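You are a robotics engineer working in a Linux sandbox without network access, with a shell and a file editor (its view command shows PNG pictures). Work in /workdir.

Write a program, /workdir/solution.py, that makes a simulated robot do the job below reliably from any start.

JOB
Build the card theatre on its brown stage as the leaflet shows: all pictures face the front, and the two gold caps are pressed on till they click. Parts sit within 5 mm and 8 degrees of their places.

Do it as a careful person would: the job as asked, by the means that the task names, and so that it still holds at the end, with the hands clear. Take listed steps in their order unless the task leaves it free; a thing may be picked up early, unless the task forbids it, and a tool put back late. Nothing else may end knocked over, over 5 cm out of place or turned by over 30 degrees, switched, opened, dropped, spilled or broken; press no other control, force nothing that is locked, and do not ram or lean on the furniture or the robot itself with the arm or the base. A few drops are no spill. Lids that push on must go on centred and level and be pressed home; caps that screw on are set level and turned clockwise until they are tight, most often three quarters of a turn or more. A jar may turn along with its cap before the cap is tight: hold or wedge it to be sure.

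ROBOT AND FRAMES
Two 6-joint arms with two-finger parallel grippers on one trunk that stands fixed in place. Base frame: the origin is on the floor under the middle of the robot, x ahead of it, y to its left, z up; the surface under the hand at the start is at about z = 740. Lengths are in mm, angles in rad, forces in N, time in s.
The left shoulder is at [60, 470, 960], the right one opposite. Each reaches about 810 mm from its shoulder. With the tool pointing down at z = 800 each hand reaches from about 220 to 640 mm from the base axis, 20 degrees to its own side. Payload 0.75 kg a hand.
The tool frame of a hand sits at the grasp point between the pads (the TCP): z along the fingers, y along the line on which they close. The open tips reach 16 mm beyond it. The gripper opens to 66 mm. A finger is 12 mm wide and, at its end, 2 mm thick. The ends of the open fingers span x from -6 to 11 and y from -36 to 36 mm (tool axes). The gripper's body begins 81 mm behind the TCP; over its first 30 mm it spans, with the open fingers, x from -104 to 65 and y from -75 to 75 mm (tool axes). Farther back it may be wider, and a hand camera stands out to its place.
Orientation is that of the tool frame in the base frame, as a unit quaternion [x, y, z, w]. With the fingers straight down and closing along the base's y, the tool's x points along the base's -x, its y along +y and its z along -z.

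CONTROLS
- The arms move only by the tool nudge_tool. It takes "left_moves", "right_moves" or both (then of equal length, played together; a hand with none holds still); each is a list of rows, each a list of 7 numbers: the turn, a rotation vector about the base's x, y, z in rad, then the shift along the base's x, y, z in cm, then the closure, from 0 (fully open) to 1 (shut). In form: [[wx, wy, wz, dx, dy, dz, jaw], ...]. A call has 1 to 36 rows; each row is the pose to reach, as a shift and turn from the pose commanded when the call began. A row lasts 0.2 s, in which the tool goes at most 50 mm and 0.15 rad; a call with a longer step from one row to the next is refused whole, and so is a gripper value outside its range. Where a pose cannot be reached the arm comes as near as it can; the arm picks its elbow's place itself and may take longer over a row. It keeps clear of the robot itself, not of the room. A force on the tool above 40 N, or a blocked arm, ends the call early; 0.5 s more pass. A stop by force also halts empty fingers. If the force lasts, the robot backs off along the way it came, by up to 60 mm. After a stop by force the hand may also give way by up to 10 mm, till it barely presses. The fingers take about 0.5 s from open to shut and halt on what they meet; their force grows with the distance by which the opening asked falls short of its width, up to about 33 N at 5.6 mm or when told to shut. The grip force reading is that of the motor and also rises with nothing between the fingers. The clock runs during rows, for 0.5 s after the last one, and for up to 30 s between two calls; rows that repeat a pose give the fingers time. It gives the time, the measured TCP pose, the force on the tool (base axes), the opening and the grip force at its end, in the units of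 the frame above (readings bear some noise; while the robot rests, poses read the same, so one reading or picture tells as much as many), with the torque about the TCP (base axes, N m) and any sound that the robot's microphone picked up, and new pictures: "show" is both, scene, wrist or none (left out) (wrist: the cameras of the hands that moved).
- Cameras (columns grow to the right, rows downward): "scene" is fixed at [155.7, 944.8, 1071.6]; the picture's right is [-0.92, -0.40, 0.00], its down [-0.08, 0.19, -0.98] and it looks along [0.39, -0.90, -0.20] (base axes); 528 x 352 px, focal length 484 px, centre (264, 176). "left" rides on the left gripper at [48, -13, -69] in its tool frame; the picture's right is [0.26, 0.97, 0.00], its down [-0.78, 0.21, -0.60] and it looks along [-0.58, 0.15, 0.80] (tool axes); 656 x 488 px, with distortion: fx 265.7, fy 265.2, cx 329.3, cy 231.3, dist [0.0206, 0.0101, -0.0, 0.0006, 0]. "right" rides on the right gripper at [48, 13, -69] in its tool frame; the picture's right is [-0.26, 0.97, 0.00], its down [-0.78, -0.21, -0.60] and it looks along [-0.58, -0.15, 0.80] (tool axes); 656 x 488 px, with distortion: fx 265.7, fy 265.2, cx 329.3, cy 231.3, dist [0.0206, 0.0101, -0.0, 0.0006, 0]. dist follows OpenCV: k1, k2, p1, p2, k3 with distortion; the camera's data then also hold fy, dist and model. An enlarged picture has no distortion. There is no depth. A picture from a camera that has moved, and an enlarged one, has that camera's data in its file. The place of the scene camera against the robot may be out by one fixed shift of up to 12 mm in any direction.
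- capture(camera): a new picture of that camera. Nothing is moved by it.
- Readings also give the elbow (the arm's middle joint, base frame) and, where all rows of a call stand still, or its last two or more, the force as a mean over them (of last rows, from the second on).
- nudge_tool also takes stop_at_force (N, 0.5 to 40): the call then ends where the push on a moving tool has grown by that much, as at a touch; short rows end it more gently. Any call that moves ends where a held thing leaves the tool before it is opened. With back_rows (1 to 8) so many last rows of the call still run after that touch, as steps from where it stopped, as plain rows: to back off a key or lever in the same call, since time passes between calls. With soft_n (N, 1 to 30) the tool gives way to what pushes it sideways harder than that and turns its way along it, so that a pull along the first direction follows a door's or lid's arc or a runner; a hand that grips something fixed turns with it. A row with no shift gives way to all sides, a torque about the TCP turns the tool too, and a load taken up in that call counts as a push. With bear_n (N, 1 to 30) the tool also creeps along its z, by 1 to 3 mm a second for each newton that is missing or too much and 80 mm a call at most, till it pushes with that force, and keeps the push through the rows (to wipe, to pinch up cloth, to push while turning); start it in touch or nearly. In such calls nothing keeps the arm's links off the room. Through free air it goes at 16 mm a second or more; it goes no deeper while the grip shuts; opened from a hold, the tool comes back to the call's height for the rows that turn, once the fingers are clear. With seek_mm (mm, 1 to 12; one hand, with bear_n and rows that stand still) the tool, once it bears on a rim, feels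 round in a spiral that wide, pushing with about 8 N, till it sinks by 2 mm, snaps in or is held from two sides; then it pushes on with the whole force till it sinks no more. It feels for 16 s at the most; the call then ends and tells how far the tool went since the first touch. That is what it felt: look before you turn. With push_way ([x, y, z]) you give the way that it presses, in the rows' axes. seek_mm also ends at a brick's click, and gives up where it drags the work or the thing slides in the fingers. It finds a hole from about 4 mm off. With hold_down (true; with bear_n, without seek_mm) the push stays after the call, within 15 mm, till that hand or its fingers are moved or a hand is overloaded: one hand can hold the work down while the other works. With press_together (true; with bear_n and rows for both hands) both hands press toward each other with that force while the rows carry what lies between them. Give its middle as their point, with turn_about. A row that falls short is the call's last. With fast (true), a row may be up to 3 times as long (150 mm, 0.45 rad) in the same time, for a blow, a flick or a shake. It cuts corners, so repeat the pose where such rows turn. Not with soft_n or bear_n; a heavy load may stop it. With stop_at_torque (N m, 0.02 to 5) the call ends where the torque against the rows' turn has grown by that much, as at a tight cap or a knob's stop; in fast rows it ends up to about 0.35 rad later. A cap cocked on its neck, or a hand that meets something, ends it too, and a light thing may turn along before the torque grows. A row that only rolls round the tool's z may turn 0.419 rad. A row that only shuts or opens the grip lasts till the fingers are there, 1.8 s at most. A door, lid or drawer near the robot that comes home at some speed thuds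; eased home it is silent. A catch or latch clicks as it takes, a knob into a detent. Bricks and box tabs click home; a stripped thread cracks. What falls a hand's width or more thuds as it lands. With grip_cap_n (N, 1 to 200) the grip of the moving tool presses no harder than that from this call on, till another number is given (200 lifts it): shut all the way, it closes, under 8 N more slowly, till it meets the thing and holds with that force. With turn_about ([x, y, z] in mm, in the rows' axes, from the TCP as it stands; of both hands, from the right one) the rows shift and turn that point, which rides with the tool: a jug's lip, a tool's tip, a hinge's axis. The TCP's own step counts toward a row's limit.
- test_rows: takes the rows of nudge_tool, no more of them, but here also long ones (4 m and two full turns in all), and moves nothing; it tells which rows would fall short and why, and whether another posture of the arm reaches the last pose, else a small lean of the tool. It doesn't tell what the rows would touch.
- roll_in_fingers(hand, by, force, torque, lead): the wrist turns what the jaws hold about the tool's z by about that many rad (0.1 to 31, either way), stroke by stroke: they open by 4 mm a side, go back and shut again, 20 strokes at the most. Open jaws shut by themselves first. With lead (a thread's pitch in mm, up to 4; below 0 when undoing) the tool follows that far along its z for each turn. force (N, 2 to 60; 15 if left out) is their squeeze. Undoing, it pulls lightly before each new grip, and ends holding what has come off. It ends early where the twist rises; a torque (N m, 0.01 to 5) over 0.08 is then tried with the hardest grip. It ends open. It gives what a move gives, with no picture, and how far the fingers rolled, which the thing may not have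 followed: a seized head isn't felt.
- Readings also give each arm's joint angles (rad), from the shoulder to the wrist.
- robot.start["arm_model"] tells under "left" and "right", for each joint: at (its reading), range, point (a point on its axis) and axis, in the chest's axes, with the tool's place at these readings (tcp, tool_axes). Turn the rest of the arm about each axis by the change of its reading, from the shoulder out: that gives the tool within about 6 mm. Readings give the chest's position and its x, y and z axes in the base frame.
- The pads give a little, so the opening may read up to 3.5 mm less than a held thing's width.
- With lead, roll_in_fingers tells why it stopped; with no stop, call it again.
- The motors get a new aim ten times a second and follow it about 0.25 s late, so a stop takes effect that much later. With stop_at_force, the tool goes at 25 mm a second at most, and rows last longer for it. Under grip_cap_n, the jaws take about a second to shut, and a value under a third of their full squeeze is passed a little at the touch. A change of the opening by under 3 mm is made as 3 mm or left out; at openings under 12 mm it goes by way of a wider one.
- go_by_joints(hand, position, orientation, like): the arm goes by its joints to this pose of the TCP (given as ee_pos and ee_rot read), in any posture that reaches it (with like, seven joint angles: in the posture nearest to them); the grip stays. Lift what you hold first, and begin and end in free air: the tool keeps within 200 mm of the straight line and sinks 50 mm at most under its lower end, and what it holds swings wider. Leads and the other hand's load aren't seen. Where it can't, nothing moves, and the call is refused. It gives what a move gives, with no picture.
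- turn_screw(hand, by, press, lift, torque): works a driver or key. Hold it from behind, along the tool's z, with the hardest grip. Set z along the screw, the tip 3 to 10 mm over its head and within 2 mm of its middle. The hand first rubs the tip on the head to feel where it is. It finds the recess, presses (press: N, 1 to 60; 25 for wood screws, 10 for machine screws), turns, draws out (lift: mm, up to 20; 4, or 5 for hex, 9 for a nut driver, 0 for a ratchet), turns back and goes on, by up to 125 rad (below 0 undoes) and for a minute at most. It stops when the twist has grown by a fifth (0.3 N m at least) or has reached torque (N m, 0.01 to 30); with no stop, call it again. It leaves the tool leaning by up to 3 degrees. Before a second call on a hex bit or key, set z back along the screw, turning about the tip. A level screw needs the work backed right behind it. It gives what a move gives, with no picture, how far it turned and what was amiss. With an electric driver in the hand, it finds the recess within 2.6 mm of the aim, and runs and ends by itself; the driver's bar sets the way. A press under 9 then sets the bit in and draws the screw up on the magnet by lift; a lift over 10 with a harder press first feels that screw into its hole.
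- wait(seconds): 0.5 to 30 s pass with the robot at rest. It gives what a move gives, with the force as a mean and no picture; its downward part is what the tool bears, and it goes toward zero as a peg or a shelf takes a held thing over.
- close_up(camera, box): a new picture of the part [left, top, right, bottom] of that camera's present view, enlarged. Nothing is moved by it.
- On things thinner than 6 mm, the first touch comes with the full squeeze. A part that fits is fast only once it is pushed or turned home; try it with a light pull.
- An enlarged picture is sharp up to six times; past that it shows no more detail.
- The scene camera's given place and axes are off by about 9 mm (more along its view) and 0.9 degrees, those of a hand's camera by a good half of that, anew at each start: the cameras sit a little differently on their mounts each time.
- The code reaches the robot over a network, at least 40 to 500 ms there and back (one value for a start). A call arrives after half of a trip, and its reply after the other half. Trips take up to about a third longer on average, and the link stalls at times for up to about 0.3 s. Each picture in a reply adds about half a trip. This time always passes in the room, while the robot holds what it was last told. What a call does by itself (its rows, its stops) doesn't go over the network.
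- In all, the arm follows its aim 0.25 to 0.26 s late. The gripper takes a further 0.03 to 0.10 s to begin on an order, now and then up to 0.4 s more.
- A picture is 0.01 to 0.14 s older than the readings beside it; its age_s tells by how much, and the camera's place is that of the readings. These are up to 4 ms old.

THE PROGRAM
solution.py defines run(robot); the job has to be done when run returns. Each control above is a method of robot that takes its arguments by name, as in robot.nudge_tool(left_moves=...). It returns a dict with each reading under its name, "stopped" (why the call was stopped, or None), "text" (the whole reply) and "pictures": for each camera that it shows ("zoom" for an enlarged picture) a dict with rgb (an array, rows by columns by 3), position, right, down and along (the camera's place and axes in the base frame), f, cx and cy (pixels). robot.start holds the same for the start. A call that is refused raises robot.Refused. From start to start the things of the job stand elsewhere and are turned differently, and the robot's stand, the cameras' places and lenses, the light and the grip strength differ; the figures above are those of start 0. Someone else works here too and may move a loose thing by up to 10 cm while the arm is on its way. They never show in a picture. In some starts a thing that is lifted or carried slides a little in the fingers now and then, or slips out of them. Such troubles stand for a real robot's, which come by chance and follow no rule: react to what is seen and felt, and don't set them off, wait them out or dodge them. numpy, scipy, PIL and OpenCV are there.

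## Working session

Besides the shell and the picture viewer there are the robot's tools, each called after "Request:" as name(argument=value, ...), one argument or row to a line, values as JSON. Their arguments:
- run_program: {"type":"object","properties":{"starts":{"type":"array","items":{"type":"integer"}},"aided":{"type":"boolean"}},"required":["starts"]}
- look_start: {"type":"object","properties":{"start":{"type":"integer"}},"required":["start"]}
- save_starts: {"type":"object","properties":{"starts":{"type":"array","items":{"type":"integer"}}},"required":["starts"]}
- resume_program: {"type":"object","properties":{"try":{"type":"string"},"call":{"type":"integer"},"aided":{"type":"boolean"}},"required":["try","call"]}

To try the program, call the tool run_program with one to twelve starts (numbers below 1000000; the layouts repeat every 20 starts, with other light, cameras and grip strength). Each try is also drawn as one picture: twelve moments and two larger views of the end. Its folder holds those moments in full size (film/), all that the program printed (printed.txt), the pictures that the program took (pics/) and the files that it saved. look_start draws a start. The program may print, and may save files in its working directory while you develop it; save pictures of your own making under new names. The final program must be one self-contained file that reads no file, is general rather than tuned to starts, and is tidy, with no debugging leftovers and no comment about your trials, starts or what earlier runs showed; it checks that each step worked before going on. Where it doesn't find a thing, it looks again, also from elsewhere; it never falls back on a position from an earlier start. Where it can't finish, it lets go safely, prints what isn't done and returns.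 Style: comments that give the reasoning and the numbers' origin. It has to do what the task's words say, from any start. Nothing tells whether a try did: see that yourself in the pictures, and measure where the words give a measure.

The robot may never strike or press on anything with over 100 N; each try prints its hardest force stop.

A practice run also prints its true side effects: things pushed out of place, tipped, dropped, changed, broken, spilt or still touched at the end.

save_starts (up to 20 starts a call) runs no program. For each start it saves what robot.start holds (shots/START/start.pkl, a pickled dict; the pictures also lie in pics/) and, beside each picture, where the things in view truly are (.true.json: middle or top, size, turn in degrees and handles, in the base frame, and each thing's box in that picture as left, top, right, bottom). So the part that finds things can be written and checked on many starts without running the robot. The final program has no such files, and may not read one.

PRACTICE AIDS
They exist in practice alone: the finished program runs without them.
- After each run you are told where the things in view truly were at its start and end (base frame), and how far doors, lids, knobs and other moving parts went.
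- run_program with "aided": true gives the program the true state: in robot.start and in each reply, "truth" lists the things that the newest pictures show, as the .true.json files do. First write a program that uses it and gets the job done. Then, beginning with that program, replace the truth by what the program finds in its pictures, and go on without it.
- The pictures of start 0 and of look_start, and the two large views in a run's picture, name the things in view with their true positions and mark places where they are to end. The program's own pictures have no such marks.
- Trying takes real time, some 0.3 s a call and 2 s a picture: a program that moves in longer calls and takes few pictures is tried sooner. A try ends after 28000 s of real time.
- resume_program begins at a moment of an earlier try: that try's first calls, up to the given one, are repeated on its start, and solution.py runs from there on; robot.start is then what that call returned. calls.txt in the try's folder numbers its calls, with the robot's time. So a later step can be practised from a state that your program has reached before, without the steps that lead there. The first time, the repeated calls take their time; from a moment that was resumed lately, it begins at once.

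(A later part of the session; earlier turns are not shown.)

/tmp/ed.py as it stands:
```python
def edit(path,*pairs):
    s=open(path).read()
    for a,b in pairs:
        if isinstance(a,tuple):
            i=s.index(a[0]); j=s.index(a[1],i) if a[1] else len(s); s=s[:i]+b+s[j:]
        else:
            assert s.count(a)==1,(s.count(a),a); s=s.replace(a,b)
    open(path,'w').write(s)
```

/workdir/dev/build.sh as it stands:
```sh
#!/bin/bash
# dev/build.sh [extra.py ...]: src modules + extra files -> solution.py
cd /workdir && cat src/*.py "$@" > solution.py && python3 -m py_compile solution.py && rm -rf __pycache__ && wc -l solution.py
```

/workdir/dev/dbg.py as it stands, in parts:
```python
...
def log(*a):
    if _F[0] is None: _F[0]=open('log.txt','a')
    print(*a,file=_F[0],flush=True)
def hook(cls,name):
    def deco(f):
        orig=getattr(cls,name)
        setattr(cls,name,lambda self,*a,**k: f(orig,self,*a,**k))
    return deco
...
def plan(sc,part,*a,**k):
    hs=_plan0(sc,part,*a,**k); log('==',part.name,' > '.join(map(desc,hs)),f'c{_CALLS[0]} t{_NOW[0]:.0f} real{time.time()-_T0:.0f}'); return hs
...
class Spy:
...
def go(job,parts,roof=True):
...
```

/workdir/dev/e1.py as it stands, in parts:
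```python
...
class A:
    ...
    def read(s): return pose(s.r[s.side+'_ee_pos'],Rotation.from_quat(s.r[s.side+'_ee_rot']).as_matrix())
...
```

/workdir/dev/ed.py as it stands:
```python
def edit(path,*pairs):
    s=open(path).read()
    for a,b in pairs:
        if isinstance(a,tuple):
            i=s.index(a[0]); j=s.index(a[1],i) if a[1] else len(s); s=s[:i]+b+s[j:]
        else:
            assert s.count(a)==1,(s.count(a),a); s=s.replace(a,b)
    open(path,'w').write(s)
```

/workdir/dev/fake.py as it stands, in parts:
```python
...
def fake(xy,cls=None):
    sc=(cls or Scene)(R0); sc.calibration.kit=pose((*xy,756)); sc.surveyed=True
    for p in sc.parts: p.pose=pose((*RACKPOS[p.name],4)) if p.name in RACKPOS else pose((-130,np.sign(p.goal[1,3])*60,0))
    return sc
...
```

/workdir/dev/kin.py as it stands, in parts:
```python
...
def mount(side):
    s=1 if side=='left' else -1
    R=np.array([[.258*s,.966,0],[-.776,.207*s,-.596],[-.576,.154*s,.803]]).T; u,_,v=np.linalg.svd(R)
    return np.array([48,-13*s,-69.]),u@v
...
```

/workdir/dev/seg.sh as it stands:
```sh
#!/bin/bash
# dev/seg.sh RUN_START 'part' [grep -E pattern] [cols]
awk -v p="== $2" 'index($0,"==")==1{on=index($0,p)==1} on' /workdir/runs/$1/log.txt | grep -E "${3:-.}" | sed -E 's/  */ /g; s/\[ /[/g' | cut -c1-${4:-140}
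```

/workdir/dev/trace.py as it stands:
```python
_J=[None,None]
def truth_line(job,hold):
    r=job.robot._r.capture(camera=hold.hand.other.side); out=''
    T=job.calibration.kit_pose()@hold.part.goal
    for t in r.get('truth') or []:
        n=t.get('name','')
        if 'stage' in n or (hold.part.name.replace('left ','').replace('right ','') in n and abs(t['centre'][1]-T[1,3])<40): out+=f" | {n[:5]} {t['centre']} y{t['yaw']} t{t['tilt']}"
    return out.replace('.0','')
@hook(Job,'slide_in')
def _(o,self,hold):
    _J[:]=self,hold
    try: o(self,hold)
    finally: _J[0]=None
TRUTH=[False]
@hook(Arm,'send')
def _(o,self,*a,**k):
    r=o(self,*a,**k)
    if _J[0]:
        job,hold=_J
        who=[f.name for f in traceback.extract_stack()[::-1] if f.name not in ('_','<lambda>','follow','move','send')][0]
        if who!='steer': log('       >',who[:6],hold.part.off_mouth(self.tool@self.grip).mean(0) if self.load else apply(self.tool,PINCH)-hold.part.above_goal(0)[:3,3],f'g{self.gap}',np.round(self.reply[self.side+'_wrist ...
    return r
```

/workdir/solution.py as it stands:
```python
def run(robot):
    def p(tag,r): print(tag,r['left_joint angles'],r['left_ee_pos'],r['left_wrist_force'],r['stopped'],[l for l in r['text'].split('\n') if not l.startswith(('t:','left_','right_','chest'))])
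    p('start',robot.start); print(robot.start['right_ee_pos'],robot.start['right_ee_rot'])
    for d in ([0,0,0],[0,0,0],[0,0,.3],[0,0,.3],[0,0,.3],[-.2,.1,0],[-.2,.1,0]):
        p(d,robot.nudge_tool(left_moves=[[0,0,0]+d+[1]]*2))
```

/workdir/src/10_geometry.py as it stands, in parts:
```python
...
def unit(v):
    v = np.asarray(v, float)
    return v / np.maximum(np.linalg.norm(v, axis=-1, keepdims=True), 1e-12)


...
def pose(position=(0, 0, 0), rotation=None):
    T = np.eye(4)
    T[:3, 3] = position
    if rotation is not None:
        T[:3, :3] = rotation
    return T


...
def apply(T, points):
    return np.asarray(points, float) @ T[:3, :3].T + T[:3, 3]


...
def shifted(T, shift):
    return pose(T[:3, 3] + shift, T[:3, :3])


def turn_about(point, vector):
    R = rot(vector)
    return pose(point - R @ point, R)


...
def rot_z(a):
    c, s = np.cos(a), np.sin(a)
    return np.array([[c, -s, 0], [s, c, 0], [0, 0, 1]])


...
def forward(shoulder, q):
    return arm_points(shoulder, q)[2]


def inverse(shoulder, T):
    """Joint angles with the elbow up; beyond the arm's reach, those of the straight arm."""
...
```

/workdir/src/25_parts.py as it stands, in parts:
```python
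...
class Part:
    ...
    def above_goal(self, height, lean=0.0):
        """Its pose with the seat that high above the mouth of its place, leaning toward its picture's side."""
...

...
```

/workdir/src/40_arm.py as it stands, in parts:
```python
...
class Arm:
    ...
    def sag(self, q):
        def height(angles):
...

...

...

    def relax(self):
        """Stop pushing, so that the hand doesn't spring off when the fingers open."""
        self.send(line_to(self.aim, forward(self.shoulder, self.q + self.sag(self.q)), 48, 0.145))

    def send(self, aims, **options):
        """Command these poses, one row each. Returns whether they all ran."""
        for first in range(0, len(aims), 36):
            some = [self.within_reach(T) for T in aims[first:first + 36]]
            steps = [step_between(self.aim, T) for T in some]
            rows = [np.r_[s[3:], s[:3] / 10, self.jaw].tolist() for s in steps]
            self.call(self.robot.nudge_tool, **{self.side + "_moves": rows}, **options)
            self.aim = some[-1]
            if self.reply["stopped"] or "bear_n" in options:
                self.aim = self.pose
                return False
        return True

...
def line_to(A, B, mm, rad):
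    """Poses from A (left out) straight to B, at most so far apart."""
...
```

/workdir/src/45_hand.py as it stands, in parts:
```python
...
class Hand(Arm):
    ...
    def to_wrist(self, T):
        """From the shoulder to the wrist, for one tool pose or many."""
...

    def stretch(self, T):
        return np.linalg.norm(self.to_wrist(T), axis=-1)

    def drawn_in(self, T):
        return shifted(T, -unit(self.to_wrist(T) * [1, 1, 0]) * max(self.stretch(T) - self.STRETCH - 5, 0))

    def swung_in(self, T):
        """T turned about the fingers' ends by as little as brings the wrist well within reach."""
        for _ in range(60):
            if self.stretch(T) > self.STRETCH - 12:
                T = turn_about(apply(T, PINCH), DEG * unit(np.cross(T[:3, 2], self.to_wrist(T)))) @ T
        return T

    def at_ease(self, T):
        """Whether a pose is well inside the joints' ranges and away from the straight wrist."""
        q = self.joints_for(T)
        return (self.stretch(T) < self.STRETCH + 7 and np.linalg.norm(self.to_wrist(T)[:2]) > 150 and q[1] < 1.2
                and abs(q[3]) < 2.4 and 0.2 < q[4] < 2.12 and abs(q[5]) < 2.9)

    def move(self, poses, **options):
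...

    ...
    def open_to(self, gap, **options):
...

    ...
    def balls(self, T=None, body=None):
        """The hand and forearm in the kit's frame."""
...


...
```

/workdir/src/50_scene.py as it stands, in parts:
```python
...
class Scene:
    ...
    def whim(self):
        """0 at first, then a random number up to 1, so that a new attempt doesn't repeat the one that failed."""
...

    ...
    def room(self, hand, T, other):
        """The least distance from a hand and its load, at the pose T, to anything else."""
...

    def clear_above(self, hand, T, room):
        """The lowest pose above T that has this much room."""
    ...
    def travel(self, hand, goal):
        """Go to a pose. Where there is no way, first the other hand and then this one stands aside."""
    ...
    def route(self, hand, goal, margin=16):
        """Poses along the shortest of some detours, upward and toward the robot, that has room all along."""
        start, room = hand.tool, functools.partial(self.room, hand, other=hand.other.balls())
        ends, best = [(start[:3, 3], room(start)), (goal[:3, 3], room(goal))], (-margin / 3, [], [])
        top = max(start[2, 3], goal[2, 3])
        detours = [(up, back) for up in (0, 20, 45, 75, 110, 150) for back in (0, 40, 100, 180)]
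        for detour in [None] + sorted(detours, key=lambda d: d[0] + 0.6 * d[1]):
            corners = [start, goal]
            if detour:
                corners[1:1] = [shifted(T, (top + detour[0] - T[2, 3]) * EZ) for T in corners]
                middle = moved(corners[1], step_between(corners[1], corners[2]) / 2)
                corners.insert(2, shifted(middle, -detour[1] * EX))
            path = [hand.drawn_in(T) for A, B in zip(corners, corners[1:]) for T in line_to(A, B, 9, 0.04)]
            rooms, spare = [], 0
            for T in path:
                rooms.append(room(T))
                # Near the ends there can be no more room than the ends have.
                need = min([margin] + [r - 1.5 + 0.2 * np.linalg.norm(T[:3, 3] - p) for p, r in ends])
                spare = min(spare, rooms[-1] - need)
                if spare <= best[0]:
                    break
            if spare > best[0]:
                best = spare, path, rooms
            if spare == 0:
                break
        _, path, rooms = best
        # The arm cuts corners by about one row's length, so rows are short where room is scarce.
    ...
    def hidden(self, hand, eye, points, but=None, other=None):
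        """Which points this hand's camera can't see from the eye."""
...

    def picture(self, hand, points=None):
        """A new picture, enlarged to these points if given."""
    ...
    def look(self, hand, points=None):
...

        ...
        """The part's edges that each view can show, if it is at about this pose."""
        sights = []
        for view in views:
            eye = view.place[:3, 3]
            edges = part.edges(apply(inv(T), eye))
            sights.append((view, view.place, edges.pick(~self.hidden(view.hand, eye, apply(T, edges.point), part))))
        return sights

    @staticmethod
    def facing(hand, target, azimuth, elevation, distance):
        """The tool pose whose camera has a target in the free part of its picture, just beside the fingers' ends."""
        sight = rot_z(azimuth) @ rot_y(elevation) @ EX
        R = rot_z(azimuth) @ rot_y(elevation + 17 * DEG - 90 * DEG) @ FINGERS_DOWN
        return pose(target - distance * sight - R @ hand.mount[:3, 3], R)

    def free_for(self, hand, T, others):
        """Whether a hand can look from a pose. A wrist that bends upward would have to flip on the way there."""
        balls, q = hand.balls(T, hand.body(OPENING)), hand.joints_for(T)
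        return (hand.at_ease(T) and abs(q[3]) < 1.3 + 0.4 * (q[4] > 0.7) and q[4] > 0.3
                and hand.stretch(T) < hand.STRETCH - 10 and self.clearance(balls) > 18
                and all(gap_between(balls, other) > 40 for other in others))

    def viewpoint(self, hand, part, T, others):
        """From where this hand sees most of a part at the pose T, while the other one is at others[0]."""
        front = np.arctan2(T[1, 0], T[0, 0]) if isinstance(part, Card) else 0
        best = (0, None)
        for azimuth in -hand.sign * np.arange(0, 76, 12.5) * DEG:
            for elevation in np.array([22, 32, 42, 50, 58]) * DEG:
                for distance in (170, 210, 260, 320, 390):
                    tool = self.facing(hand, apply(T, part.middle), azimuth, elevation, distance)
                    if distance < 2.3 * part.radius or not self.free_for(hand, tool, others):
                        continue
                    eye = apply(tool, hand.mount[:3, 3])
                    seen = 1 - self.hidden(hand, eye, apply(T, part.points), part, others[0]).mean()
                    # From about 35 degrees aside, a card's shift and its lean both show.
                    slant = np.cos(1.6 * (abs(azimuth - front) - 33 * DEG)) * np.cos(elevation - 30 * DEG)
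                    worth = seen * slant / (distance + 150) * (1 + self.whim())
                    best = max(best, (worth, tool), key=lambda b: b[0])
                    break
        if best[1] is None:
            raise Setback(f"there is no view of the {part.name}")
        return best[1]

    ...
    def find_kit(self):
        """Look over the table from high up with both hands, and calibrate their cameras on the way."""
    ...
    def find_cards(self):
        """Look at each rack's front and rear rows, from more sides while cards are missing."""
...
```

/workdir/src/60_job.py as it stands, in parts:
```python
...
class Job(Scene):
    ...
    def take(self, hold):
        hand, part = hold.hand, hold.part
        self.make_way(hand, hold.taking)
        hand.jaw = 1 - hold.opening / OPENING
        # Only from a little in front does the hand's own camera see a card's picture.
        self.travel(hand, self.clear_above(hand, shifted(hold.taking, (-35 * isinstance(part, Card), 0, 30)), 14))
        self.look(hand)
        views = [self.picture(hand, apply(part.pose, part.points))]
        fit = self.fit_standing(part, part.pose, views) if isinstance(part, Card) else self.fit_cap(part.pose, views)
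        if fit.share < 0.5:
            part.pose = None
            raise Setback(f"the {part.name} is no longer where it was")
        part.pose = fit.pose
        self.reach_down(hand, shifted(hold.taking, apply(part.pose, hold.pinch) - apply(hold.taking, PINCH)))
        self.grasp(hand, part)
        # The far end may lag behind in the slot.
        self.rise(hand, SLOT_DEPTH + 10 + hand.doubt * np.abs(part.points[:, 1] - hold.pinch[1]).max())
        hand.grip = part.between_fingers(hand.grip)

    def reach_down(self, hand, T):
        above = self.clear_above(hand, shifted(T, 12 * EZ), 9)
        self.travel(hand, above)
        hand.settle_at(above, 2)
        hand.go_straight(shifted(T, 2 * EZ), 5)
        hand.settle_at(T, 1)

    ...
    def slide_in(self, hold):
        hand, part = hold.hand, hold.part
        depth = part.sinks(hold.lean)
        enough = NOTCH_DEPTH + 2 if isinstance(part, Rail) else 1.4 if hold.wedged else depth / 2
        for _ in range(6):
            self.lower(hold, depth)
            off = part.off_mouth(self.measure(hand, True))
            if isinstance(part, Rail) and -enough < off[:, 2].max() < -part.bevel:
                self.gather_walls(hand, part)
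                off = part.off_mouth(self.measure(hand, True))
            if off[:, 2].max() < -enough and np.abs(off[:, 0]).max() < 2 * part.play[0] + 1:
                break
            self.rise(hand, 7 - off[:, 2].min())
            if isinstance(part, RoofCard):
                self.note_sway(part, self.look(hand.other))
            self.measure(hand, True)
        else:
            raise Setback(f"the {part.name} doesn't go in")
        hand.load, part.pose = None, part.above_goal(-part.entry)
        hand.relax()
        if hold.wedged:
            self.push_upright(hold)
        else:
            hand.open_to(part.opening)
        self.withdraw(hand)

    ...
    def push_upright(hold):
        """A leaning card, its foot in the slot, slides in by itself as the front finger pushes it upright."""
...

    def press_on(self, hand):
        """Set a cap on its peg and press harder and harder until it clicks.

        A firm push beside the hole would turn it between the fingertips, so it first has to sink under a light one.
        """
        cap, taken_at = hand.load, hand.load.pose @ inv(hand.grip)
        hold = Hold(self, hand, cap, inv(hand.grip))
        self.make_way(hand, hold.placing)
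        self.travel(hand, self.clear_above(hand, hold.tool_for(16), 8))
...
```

Request:
resume_program(
  try="039_start4",
  call=183,
)

```text
start 4: the program ran to its end; ended at 300 s after 7 calls; force stops 0; side effects: th boat is still touched; picture: runs/041_start4/film.png
truly, at the start (base frame, mm): blue waves card middle [490.0, 352.0, 775.0], turned -90.0 degrees; teal waves card middle [490.0, -177.0, 779.0], turned -90.0 degrees; duck figure middle [490.0, 239.0, 790.0], turned -90.0 degrees; frog figure middle [490.0, -257.0, 787.0], turned -90.0 degrees; boat figure middle [490.0, -317.0, 797.0], turned -90.0 degrees; reeds card middle [545.0, 247.0, 800.0], turned -90.0 degrees; reeds card middle [545.0, -177.0, 800.0], turned -90.0 degrees; blossom tree middle [543.0, 347.0, 808.0], turned -90.0 degrees; autumn tree middle [543.0, -277.0, 808.0], turned -90.0 degrees; backdrop middle [708.0, 307.0, 827.0], turned -90.0 degrees; curtain arch middle [713.0, -237.0, 827.0], turned -90.0 degrees; roof rail middle [600.0, 307.0, 773.0], turned -90.0 degrees; roof rail middle [600.0, -237.0, 773.0], turned -90.0 degrees; purple bunting card middle [655.0, 307.0, 779.0], turned -90.0 degrees; cream bunting card middle [655.0, -237.0, 779.0], turned -90.0 degrees; footlight cap middle [476.0, 68.0, 765.0], turned 57.0 degrees
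truly, at the end (base frame, mm): blue waves card middle [588.0, 35.0, 776.0], turned -90.0 degrees; teal waves card middle [651.0, 35.0, 780.0], turned -90.0 degrees; duck figure middle [490.0, 239.0, 790.0], turned -90.0 degrees; frog figure middle [490.0, -257.0, 787.0], turned -90.0 degrees; boat figure middle [654.0, 29.0, 809.0], turned -91.0 degrees; reeds card middle [545.0, 247.0, 800.0], turned -90.0 degrees; reeds card middle [545.0, -177.0, 800.0], turned -90.0 degrees; blossom tree middle [543.0, 347.0, 808.0], turned -90.0 degrees; autumn tree middle [543.0, -277.0, 808.0], turned -90.0 degrees; backdrop middle [708.0, 307.0, 827.0], turned -90.0 degrees; curtain arch middle [713.0, -237.0, 827.0], turned -90.0 degrees; roof rail middle [600.0, 307.0, 773.0], turned -90.0 degrees; purple bunting card middle [655.0, 307.0, 779.0], turned -90.0 degrees; cream bunting card middle [655.0, -237.0, 779.0], turned -90.0 degrees; footlight cap middle [476.0, 68.0, 765.0], turned 57.0 degrees; footlight cap middle [475.0, -49.0, 765.0], turned -90.0 degrees
start [0.485, 1.19, 0.0, 0.564, 0.855, 0.745, -1.712] [652.3, 41.6, 847.5] [-25.6, 12.6, 8.0] None ["left joints allow a turn about the tool's z of: [1.222, -4.712]"]
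[597.1, -47.6, 902.4] [-0.443, 0.825, 0.118, 0.33]
[0, 0, 0] [0.485, 1.19, 0.0, 0.564, 0.855, 0.745, -1.712] [652.5, 41.6, 847.9] [-25.0, 11.4, 7.1] None ["left joints allow a turn about the tool's z of: [1.222, -4.712]"]
[0, 0, 0] [0.485, 1.19, 0.0, 0.562, 0.855, 0.745, -1.712] [652.6, 41.5, 847.9] [-24.3, 11.1, 7.5] None ["left joints allow a turn about the tool's z of: [1.222, -4.712]"]
[0, 0, 0.3] [0.485, 1.19, 0.0, 0.559, 0.852, 0.749, -1.707] [652.7, 41.8, 848.7] [-10.2, 4.5, 5.8] None ["left joints allow a turn about the tool's z of: [1.222, -4.712]"]
[0, 0, 0.3] [0.485, 1.19, 0.0, 0.559, 0.85, 0.75, -1.705] [652.3, 42.0, 848.5] [-12.6, 6.3, 4.5] None ["left joints allow a turn about the tool's z of: [1.222, -4.712]"]
[0, 0, 0.3] [0.485, 1.19, 0.0, 0.56, 0.845, 0.756, -1.695] [651.8, 42.5, 847.9] [-15.2, 5.5, 4.2] None ["left joints allow a turn about the tool's z of: [1.222, -4.712]"]
[-0.2, 0.1, 0] [0.483, 1.196, 0.0, 0.583, 0.859, 0.745, -1.709] [649.5, 44.3, 835.6] [14.1, -7.2, 0.2] None ["left joints allow a turn about the tool's z of: [1.222, -4.712]"]
[-0.2, 0.1, 0] [0.483, 1.185, 0.0, 0.607, 0.873, 0.733, -1.728] [648.5, 44.8, 835.3] [15.7, -9.4, -1.6] None ["left joints allow a turn about the tool's z of: [1.222, -4.712]"]
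```

```bash
cd /workdir && dev/seg.sh 039_start16 'left reeds' '> |held|steer' 150 | sed -n 6,14p; dev/seg.sh 039_start4 'teal' '> |held' 150 | tail -16 | head -8; grep -h -B1 "> relax" runs/039_start*/log.txt | grep held | sed -E 's/.*off \[ *([^]]*)\] rot \[([^]]*)\].*/\1 \2/' | awk '{printf "L%.0f:%s,%s ", -$8,$3,$6}'
```

```text
 steer l True 3 [-2.5 1.9 1.2 -2.6 1.9 1. ] [-0.4 0.7 -1.8 0.4 0.1 -0.1] s589 c244 t320 gap 1.6 F [10.1, -6.6, -2.5]
 > lower [-0.6 0.6 -5. ] g1.6 [-1 0 2] 
 held #50 ev0.39 286 0.89 chg [0.1 0.1 -0.1 -0.3 0. 0.2] off [0. 1. -5.2 -0.1 1. -5.3] rot [0.1 -4.7 -0.2] c248 t323 gap 1.6 F [-1.9, 1.2, 2.2]
 > relax [-4.3 5.9 61.3] g1.6 [-13 7 1] | reeds [578, 42, 816] y-90 t5
 > open_t [-3.2 5.1 60.8] g2.3 [-4 2 1] | reeds [579, 42, 815] y-90 t6
 > open_t [-2.9 6. 60.3] g6.5 [6 -3 1] | reeds [577, 42, 815] y-93 t6
 > push_u [-1.2 5. 58.8] g6.5 [11 -6 -2] | reeds [579, 42, 815] y-93 t5
 > open_t [-1.2 4.4 58.7] g14.6 [17 -11 -4] | reeds [576, 42, 814] y-93 t9
 > push_u [2.6 5.2 59.2] g14.6 [16 -9 -2] | reeds [578, 42, 815] y-93 t5
 held #27 ev0.62 186 0.95 chg [-0.5 0.7 0.7 0.1 -0.3 0.2] off [1.7 -0.7 8.6 1.8 -0.7 8.9] rot [-0.2 -15.5 0.1] c113 t180 gap 1.4 F [-8.7, 3.8, 2.8]
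 > lower [0.9 0.2 -0.3] g1.4 [-9 4 4] 
 > creep [-0.7 0.1 -2.4] g1.4 [-17 7 4] 
 held #28 ev0.73 122 0.95 chg [0.1 0.1 -0.1 -0.5 0.2 0.3] off [-0.4 -0. -2.2 -0.3 -0. -2.2] rot [0. -15.9 0.1] c120 t187 gap 1.4 F [-15.7, 6.8, 3.7]
 > relax [-6.9 27.2 28.5] g1.4 [-15 7 2] | teal [647, 35, 795] y-90 t16
 > open_t [-8.1 27.2 26.4] g2.2 [-13 6 2] | teal [645, 35, 793] y-90 t16
 > open_t [-5.4 29.6 25.6] g6.8 [-9 4 0] | teal [650, 35, 780] y-90 t4
 > push_u [-3.2 28.3 25.5] g6.5 [18 -8 -6] | teal [651, 35, 780] y-90 t1
L0:-12.4,-12.6 L1:-11.9,-12.3 L6:-5.,-4. L10:-4.3,-4.3 L-0:-13.,-13.1 L0:-10.3,-10.5 L6:-4.9,-4.3 L16:-2.5,-2.7 L-0:-12.7,-12.6 L12:-3.8,-3.8 L9:-6.8,-7.2 L-0:-13.,-13. L-0:-13.3,-13.3 L11:-5.4,-5.3 L0:-12.1,-12.3 L2:-13.2,-13.2 L14:-3.4,-3.4 L12:-5.5,-5.2 L6:-3.9,-3.9 L14:-3.6,-3.8 L6:-4.2,-4.1 L14:-4.7,-4.7 L21:-2.8,-3. L22:-3.2,-3.3 L17:-4.3,-4.2 L1:-10.2,-11.8 L17:-3.1,-2.9 L18:-2.2,-2.2 L-0:-11.9,-11.9 L-0:-12.3,-12.4 L5:-5.2,-5.3 L7:-4.2,-4.2 L7:-4.8,-4.9 L7:-6.8,-6.7 L9:-4.3,-4.3 L1:-11.6,-11.7 L22:-3.,-2.7 L23:-2.3,-2.8 L-0:-14.1,-14.1 L6:-4.,-4.2 L24:-4.2,-4.2 L11:-6.3,-6.5 L13:-2.5,-2.6 L28:-3.7,-3.6 L1:-12.1,-11.8 L22:-3.4,-3.3 L23:-4.1,-4.2 L-0:-12.4,-12.5 L6:-5.,-5. L25:-3.9,-4.2 L9:-3.7,-4. L14:-3.1,-3.2 L28:-2.6,-2.5 L6:-7.3,-6.9 L17:-3.,-3.3 L3:-10.6,-13.2 L16:-2.2,-2.2 
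```

```bash
cd /workdir && python3 - <<'E'
exec(open('/workdir/dev/ed.py').read())
edit('src/40_arm.py',(("    def relax(self):","    def send("),'''    def relax(self):
        """Push down with no more than friction can hold, so that the hand stays put when the fingers open."""
        self.send(line_to(self.aim, shifted(forward(self.shoulder, self.q + self.sag(self.q)), -5 * EZ), 48, 0.145))

'''))
edit('src/45_hand.py',("q[1] < 1.2\n","q[1] < 1.16\n"),(("    def drawn_in(self, T):","    def swung_in"),'''    def drawn_in(self, T):
        """T brought within reach: by leaning it toward the robot about its lower end, and the rest by a shift."""
        pivot = apply(T @ self.grip, self.load.seat) if self.load else apply(T, PINCH)
        for _ in range(15):
            if self.stretch(T) <= self.STRETCH + 3:
                return T
            T = turn_about(pivot, -DEG * EY) @ T
        return shifted(T, -unit(self.to_wrist(T) * [1, 1, 0]) * max(self.stretch(T) - self.STRETCH - 3, 0))

'''))
edit('src/50_scene.py',
("(-margin / 3, [], [])","(-0.5, [], [])"),
("r - 1.5 + 0.2 * np.linalg","r - 1.5 + 0.15 * np.linalg"),
("spare = min(spare, rooms[-1] - need)","spare = min(spare, (rooms[-1] - need) / (abs(need) + 4))"),
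("""                    worth = seen * slant""","""                    if isinstance(part, Card):
                        seen *= np.clip(-2.5 * unit(apply(inv(T), eye) - part.middle)[0], 0, 1) ** 2
                    worth = seen * slant"""))
edit('src/60_job.py',(("    @staticmethod\n    def push_upright","    def press_on"),'''    @staticmethod
    def let_upright(hold):
        """With its foot in the slot, a card drops in once it is free and leans by less than about 12 degrees.

        The front finger brings it to 9 degrees and no farther, for it may have dropped out from between the fingers.
        """
        hand, start = hold.hand, hold.hand.tool
        gap = 5 + 0.12 * hold.pinch[2] + 10 * hold.lean
        x, _, z = apply(inv(hold.part.above_goal(0)) @ start, PINCH - np.sign(start[0, 1]) * gap / 2 * EY)
        to_go = -hold.part.thickness / 2 - z * np.tan(9 * DEG) - x
        hand.open_to(gap)
        if to_go > 0:
            hand.move(line_to(start, hand.swung_in(shifted(start, to_go * EX)), 2, 0.02))

'''),("self.push_upright(hold)","self.let_upright(hold)"),
(("        hand.jaw = 1 - hold.opening / OPENING\n","        views = [self.picture(hand, apply(part.pose"),'''        hand.jaw = 0
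        self.travel(hand, self.outlook(hold))
        self.look(hand)
'''),
("""        part.pose = fit.pose
        self.reach_down""","""        part.pose, hand.jaw = fit.pose, 1 - hold.opening / OPENING
        self.reach_down"""),
("    def reach_down(",'''    def outlook(self, hold):
        """A pose close to the grip from which the hand sees the part; a card shows its picture only to the front."""
        hand = hold.hand
        if isinstance(hold.part, Cap):
            return self.clear_above(hand, shifted(hold.taking, 30 * EZ), 14)
        for skew in (30, 20, 10):
            T = hold.part.pose @ hold.grip @ SKEWING[hand.sign][skew] @ pose(-(40 + 30 * self.whim()) * EZ)
            if hand.at_ease(T):
                break
        return self.clear_above(hand, shifted(T, (skew - 40) * EX), 14)

    def reach_down('''))
E
grep -n "laden_body" src/*.py | head; cat dev/fake.py
```

```text
src/45_hand.py:137:    def laden_body(self):
src/50_scene.py:49:        balls = hand.balls(T, hand.laden_body())
src/50_scene.py:77:        if any(gap_between(hand.balls(shifted(T, shift), hand.laden_body()), hand.other.balls()) < 40
exec(open('/workdir/dev/lib.py').read())
RACKPOS={'blue waves':(-110,317),'duck':(-110,206),'left reeds':(-55,212),'blossom tree':(-55,312),'left rail':(0,272),'purple bunting':(55,272),'backdrop':(110,272),
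'teal waves':(-110,-212),'frog':(-110,-292),'boat':(-110,-352),'right reeds':(-55,-212),'autumn tree':(-55,-312),'right rail':(0,-272),'cream bunting':(55,-272),'arch':(110,-272)}
class R0:
    start=pickle.load(open('/workdir/shots/0/start.pkl','rb'))
def fake(xy,cls=None):
    sc=(cls or Scene)(R0); sc.calibration.kit=pose((*xy,756)); sc.surveyed=True
    for p in sc.parts: p.pose=pose((*RACKPOS[p.name],4)) if p.name in RACKPOS else pose((-130,np.sign(p.goal[1,3])*60,0))
    return sc
def desc(h): return f"{h.hand.side[0]} t{np.degrees(np.arccos(-h.grip[2,2])):.0f} ({h.pinch[1]:.0f},{h.pinch[2]:.0f}) a{h.askew/DEG:.0f} L{h.lean/DEG:.0f}"
```

```bash
cd /workdir && cat > dev/p2.py <<'E'
exec(open('/workdir/dev/fake.py').read())
ALL=[(550,85),(450,-115),(600,-65),(600,35),(500,-115),(500,-15),(450,-65),(400,-65),(500,85),(550,-65),(550,35),(550,-15),(450,35),(400,-115)]
for xy in eval(sys.argv[1]):
    sc=fake(xy,Job); out=[]
    for p in sc.parts:
        if isinstance(p,RoofCard): p.sway=-5
        try:
            hs=plan(sc,p); h=hs[0]; s=p.name[:3]+':'+'>'.join(f"{h.hand.side[0]}" for h in hs)+(f'a{h.askew/DEG:.0f}' if h.askew else '')+(f'L{hs[-1].lean/DEG:.0f}' if hs[-1].lean else '')
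            if isinstance(p,Card):
                T=sc.outlook(h); eye=apply(T,h.hand.mount[:3,3]); v=apply(inv(p.pose),eye)-p.middle
                ang=np.degrees(np.arcsin(-unit(v)[0])); vis=1-sc.hidden(h.hand,eye,apply(p.pose,p.points[p.points[:,2]>14]),p).mean()
                if ang<22 or vis<.7 or np.linalg.norm(v)>230: s+=f'[{ang:.0f}deg {np.linalg.norm(v):.0f}mm {vis:.1f}]'
            out.append(s)
        except Setback as e: out.append(p.name+': NONE '+str(e))
        p.pose=p.goal; p.built=True
    print(xy,' '.join(out),flush=True)
E
dev/build.sh >/dev/null; (python3 dev/p2.py 'ALL[:7]' > /tmp/p2a &  python3 dev/p2.py 'ALL[7:]' > /tmp/p2b; wait); cat /tmp/p2a /tmp/p2b
```

```text
(550, 85) rig:l lef:l blu:l teal waves: NONE the left hand has no room boat: NONE no hand can bring the boat to its place fro:rL14 duc:l lef:l right reeds: NONE the left hand has no room aut:rL17 blo:l bac:la6L3 arc:ra4 rig:r lef:l pur:l cre:rL7
(450, -115) rig:r lef:r blu:l tea:r boa:r fro:r duc:r lef:r rig:r aut:r blo:l bac:lL2 arc:r rig:r lef:l pur:l cre:r
(600, -65) rig:r lef:r blu:l>r tea:rL19 boa:rL21 fro:rL2 duc:l>rL6 lef:lL23 rig:rL9 aut:rL12 blo:lL30 bac:l>ra16L14 arc:ra17 rig:r lef:l pur:l>ra4L11 cre:ra1L7
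(600, 35) rig:l lef:l blu:lL7 teal waves: NONE no hand can bring the teal waves to its place boat: NONE no hand can bring the boat to its place fro:rL18 duc:lL7 lef:lL13 rig:rL21 aut:rL23 blo:lL16 bac:la18L16[22deg 224mm 1.0] arc:ra16 rig:r lef:l pur:la1L20 cre:r>la4L2
(500, -115) rig:r lef:r blu:lL15 tea:r boa:r fro:r duc:r lef:r rig:r aut:r blo:lL10 bac:lL8 arc:r rig:r lef:l pur:l>r cre:r
(500, -15) rig:r lef:l blu:l tea:rL1 boa:rL2 fro:r duc:l lef:l rig:r aut:r blo:l bac:lL2 arc:r rig:r lef:l pur:l cre:r
(450, -65) rig:r lef:r blu:l tea:r boa:r fro:r duc:l lef:r rig:r aut:r blo:l bac:l arc:r rig:r lef:l pur:l cre:r
(400, -65) rig:r lef:r blu:l tea:r boa:r frog: NONE the right hand has no room duc:l lef:l rig:r aut:r blo:l bac:l arc:r rig:r lef:l pur:l cre:r
(500, 85) rig:l lef:l blu:l teal waves: NONE the left hand has no room boa:r>l fro:r duc:l lef:l right reeds: NONE the left hand has no room aut:rL3 blo:l bac:l arc:r rig:r lef:l pur:l cre:r
(550, -65) rig:r lef:r blu:lL14 tea:rL5 boa:rL8 fro:r duc:r lef:lL12 rig:r aut:r blo:lL15 bac:la2L13 arc:ra4 rig:r lef:l pur:l>r cre:r
(550, 35) rig:l lef:l blu:l tea:rL20 boa:rL24 fro:r duc:l lef:lL2 rig:rL10 aut:rL9 blo:lL2 bac:la3L9 arc:ra4 rig:r lef:l pur:l cre:r
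(550, -15) rig:r lef:l blu:l tea:rL14 boa:rL15 fro:r duc:l lef:lL8 rig:rL2 aut:rL3 blo:lL7 bac:la3L10 arc:ra5 rig:r lef:l pur:lL6 cre:r
(450, 35) rig:r lef:l blu:l teal waves: NONE the left hand has no room boa:rL2 fro:r duc:l lef:l rig:r aut:r blo:l bac:l arc:r rig:r lef:l pur:l cre:r
(400, -115) rig:r lef:r blu:l tea:r boa:r frog: NONE the right hand has no room duc:r lef:r rig:r aut:r blo:l bac:l arc:r rig:r lef:l pur:l cre:r
```

```bash
cd /workdir && python3 - <<'E'
exec(open('/workdir/dev/ed.py').read())
edit('src/45_hand.py',("q[1] < 1.16\n","q[1] < 1.19\n"),("""        return np.linalg.norm(self.to_wrist(T), axis=-1)
""",'''        """The wrist's distance from the shoulder. A low one counts as farther: the shoulder's range ends there."""
        wrist = self.to_wrist(T)
        return np.linalg.norm(wrist, axis=-1) + 0.25 * np.maximum(20 - wrist[..., 2], 0)
'''))
edit('src/60_job.py',(("        hand = hold.hand\n        if isinstance(hold.part, Cap):","    def reach_down("),'''        hand, part = hold.hand, hold.part
        if isinstance(part, Cap):
            return self.clear_above(hand, shifted(hold.taking, 30 * EZ), 14)
        for skew in (30, 20, 10, 0):
            for up in (0, 15, 30):
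                T = part.pose @ hold.grip @ SKEWING[hand.sign][skew] @ pose(-(40 + 30 * self.whim()) * EZ)
                T = hand.drawn_in(shifted(T, (2 * skew - 65, 0, up)))
                if self.room(hand, T, hand.other.balls()) > 14:
                    return T
        return self.viewpoint(hand, part, part.pose, [hand.other.balls()])

'''))
E
sed -i 's/T=sc.outlook(h);/h.hand.jaw=0; T=sc.outlook(h);/' dev/p2.py
cat >> dev/fake.py <<'E'
_fake=fake
def fake(xy,cls=None):
    sc=_fake(xy,cls)
    for h in sc.hands: h.q=inverse(h.shoulder,pose((350,380*h.sign,1080),rot_z(-h.sign*45*DEG)@FINGERS_DOWN))
    return sc
E
dev/build.sh >/dev/null; (python3 dev/p2.py 'ALL[:7]' > /tmp/p2a &  python3 dev/p2.py 'ALL[7:]' > /tmp/p2b; wait); cat /tmp/p2a /tmp/p2b | sed -E 's/ \w+:[lr]( |$)/ /g;s/ \w+:[lr]( |$)/ /g;s/ \w+:[lr]( |$)/ /g;s/ \w+:[lr]( |$)/ /g;s/ \w+:[lr]( |$)/ /g'
```

```text
(550, 85) boa:r>lL6 fro:rL12 rig:la10 aut:rL18 bac:la6L3 arc:ra4 cre:rL7[36deg 260mm 1.0]
(450, -115) bac:lL2 pur:l[36deg 260mm 1.0] 
(600, -65) blu:l>r tea:rL19 boa:rL21 fro:rL2 duc:l>rL6 lef:lL23 rig:rL9 aut:rL12 blo:l>rL25 bac:l>ra17L14 arc:ra17 pur:l>ra4L11 cre:ra3L3
(600, 35) blu:lL6 tea:r>lL22 boa:r>lL32 fro:rL17 duc:lL7 lef:lL13 rig:rL21 aut:rL23 blo:lL16 bac:la18L16[21deg 223mm 1.0] arc:ra16 pur:la4L19 cre:r>la4L2
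(500, -115) blu:lL10 blo:lL10 bac:lL8[22deg 212mm 1.0] pur:l>r 
(500, -15) tea:rL1 boa:rL2 bac:lL2 
(450, -65) 
(400, -65) 
(500, 85) boa:r>l rig:la4 aut:rL3 
(550, -65) blu:lL12 tea:rL6 boa:rL8 lef:lL12 blo:lL15 bac:la2L13[21deg 220mm 1.0] arc:ra4 pur:l>r 
(550, 35) tea:la4L4 boa:r>lL14 lef:lL2 rig:rL10 aut:rL9 blo:lL3 bac:la3L9 arc:ra4 pur:l[42deg 260mm 1.0] cre:r[42deg 260mm 1.0]
(550, -15) blu:lL3 tea:rL14 boa:rL15 duc:lL1 lef:lL8 rig:rL2 aut:rL3 blo:lL8 bac:la3L10 arc:ra5 pur:lL6[42deg 260mm 1.0] 
(450, 35) boa:rL2 
(400, -115) 
```

```bash
cd /workdir && cat > dev/e19.py <<'E'
@hook(Job,'slide_in')
def _(o,self,hold):
    log('VARIANT',0,hold.part.name,f'L{hold.lean/DEG:.0f}'); o(self,hold)
def run(robot):
    TRUTH[0]=True
    job=Job(Spy(robot)); job.find_kit(); job.find_cards(); log([p.name for p in job.parts if p.pose is None])
    go(job,job.parts)
E
dev/build.sh dev/dbg.py dev/trace.py dev/e19.py
```

```text
2103 solution.py
```

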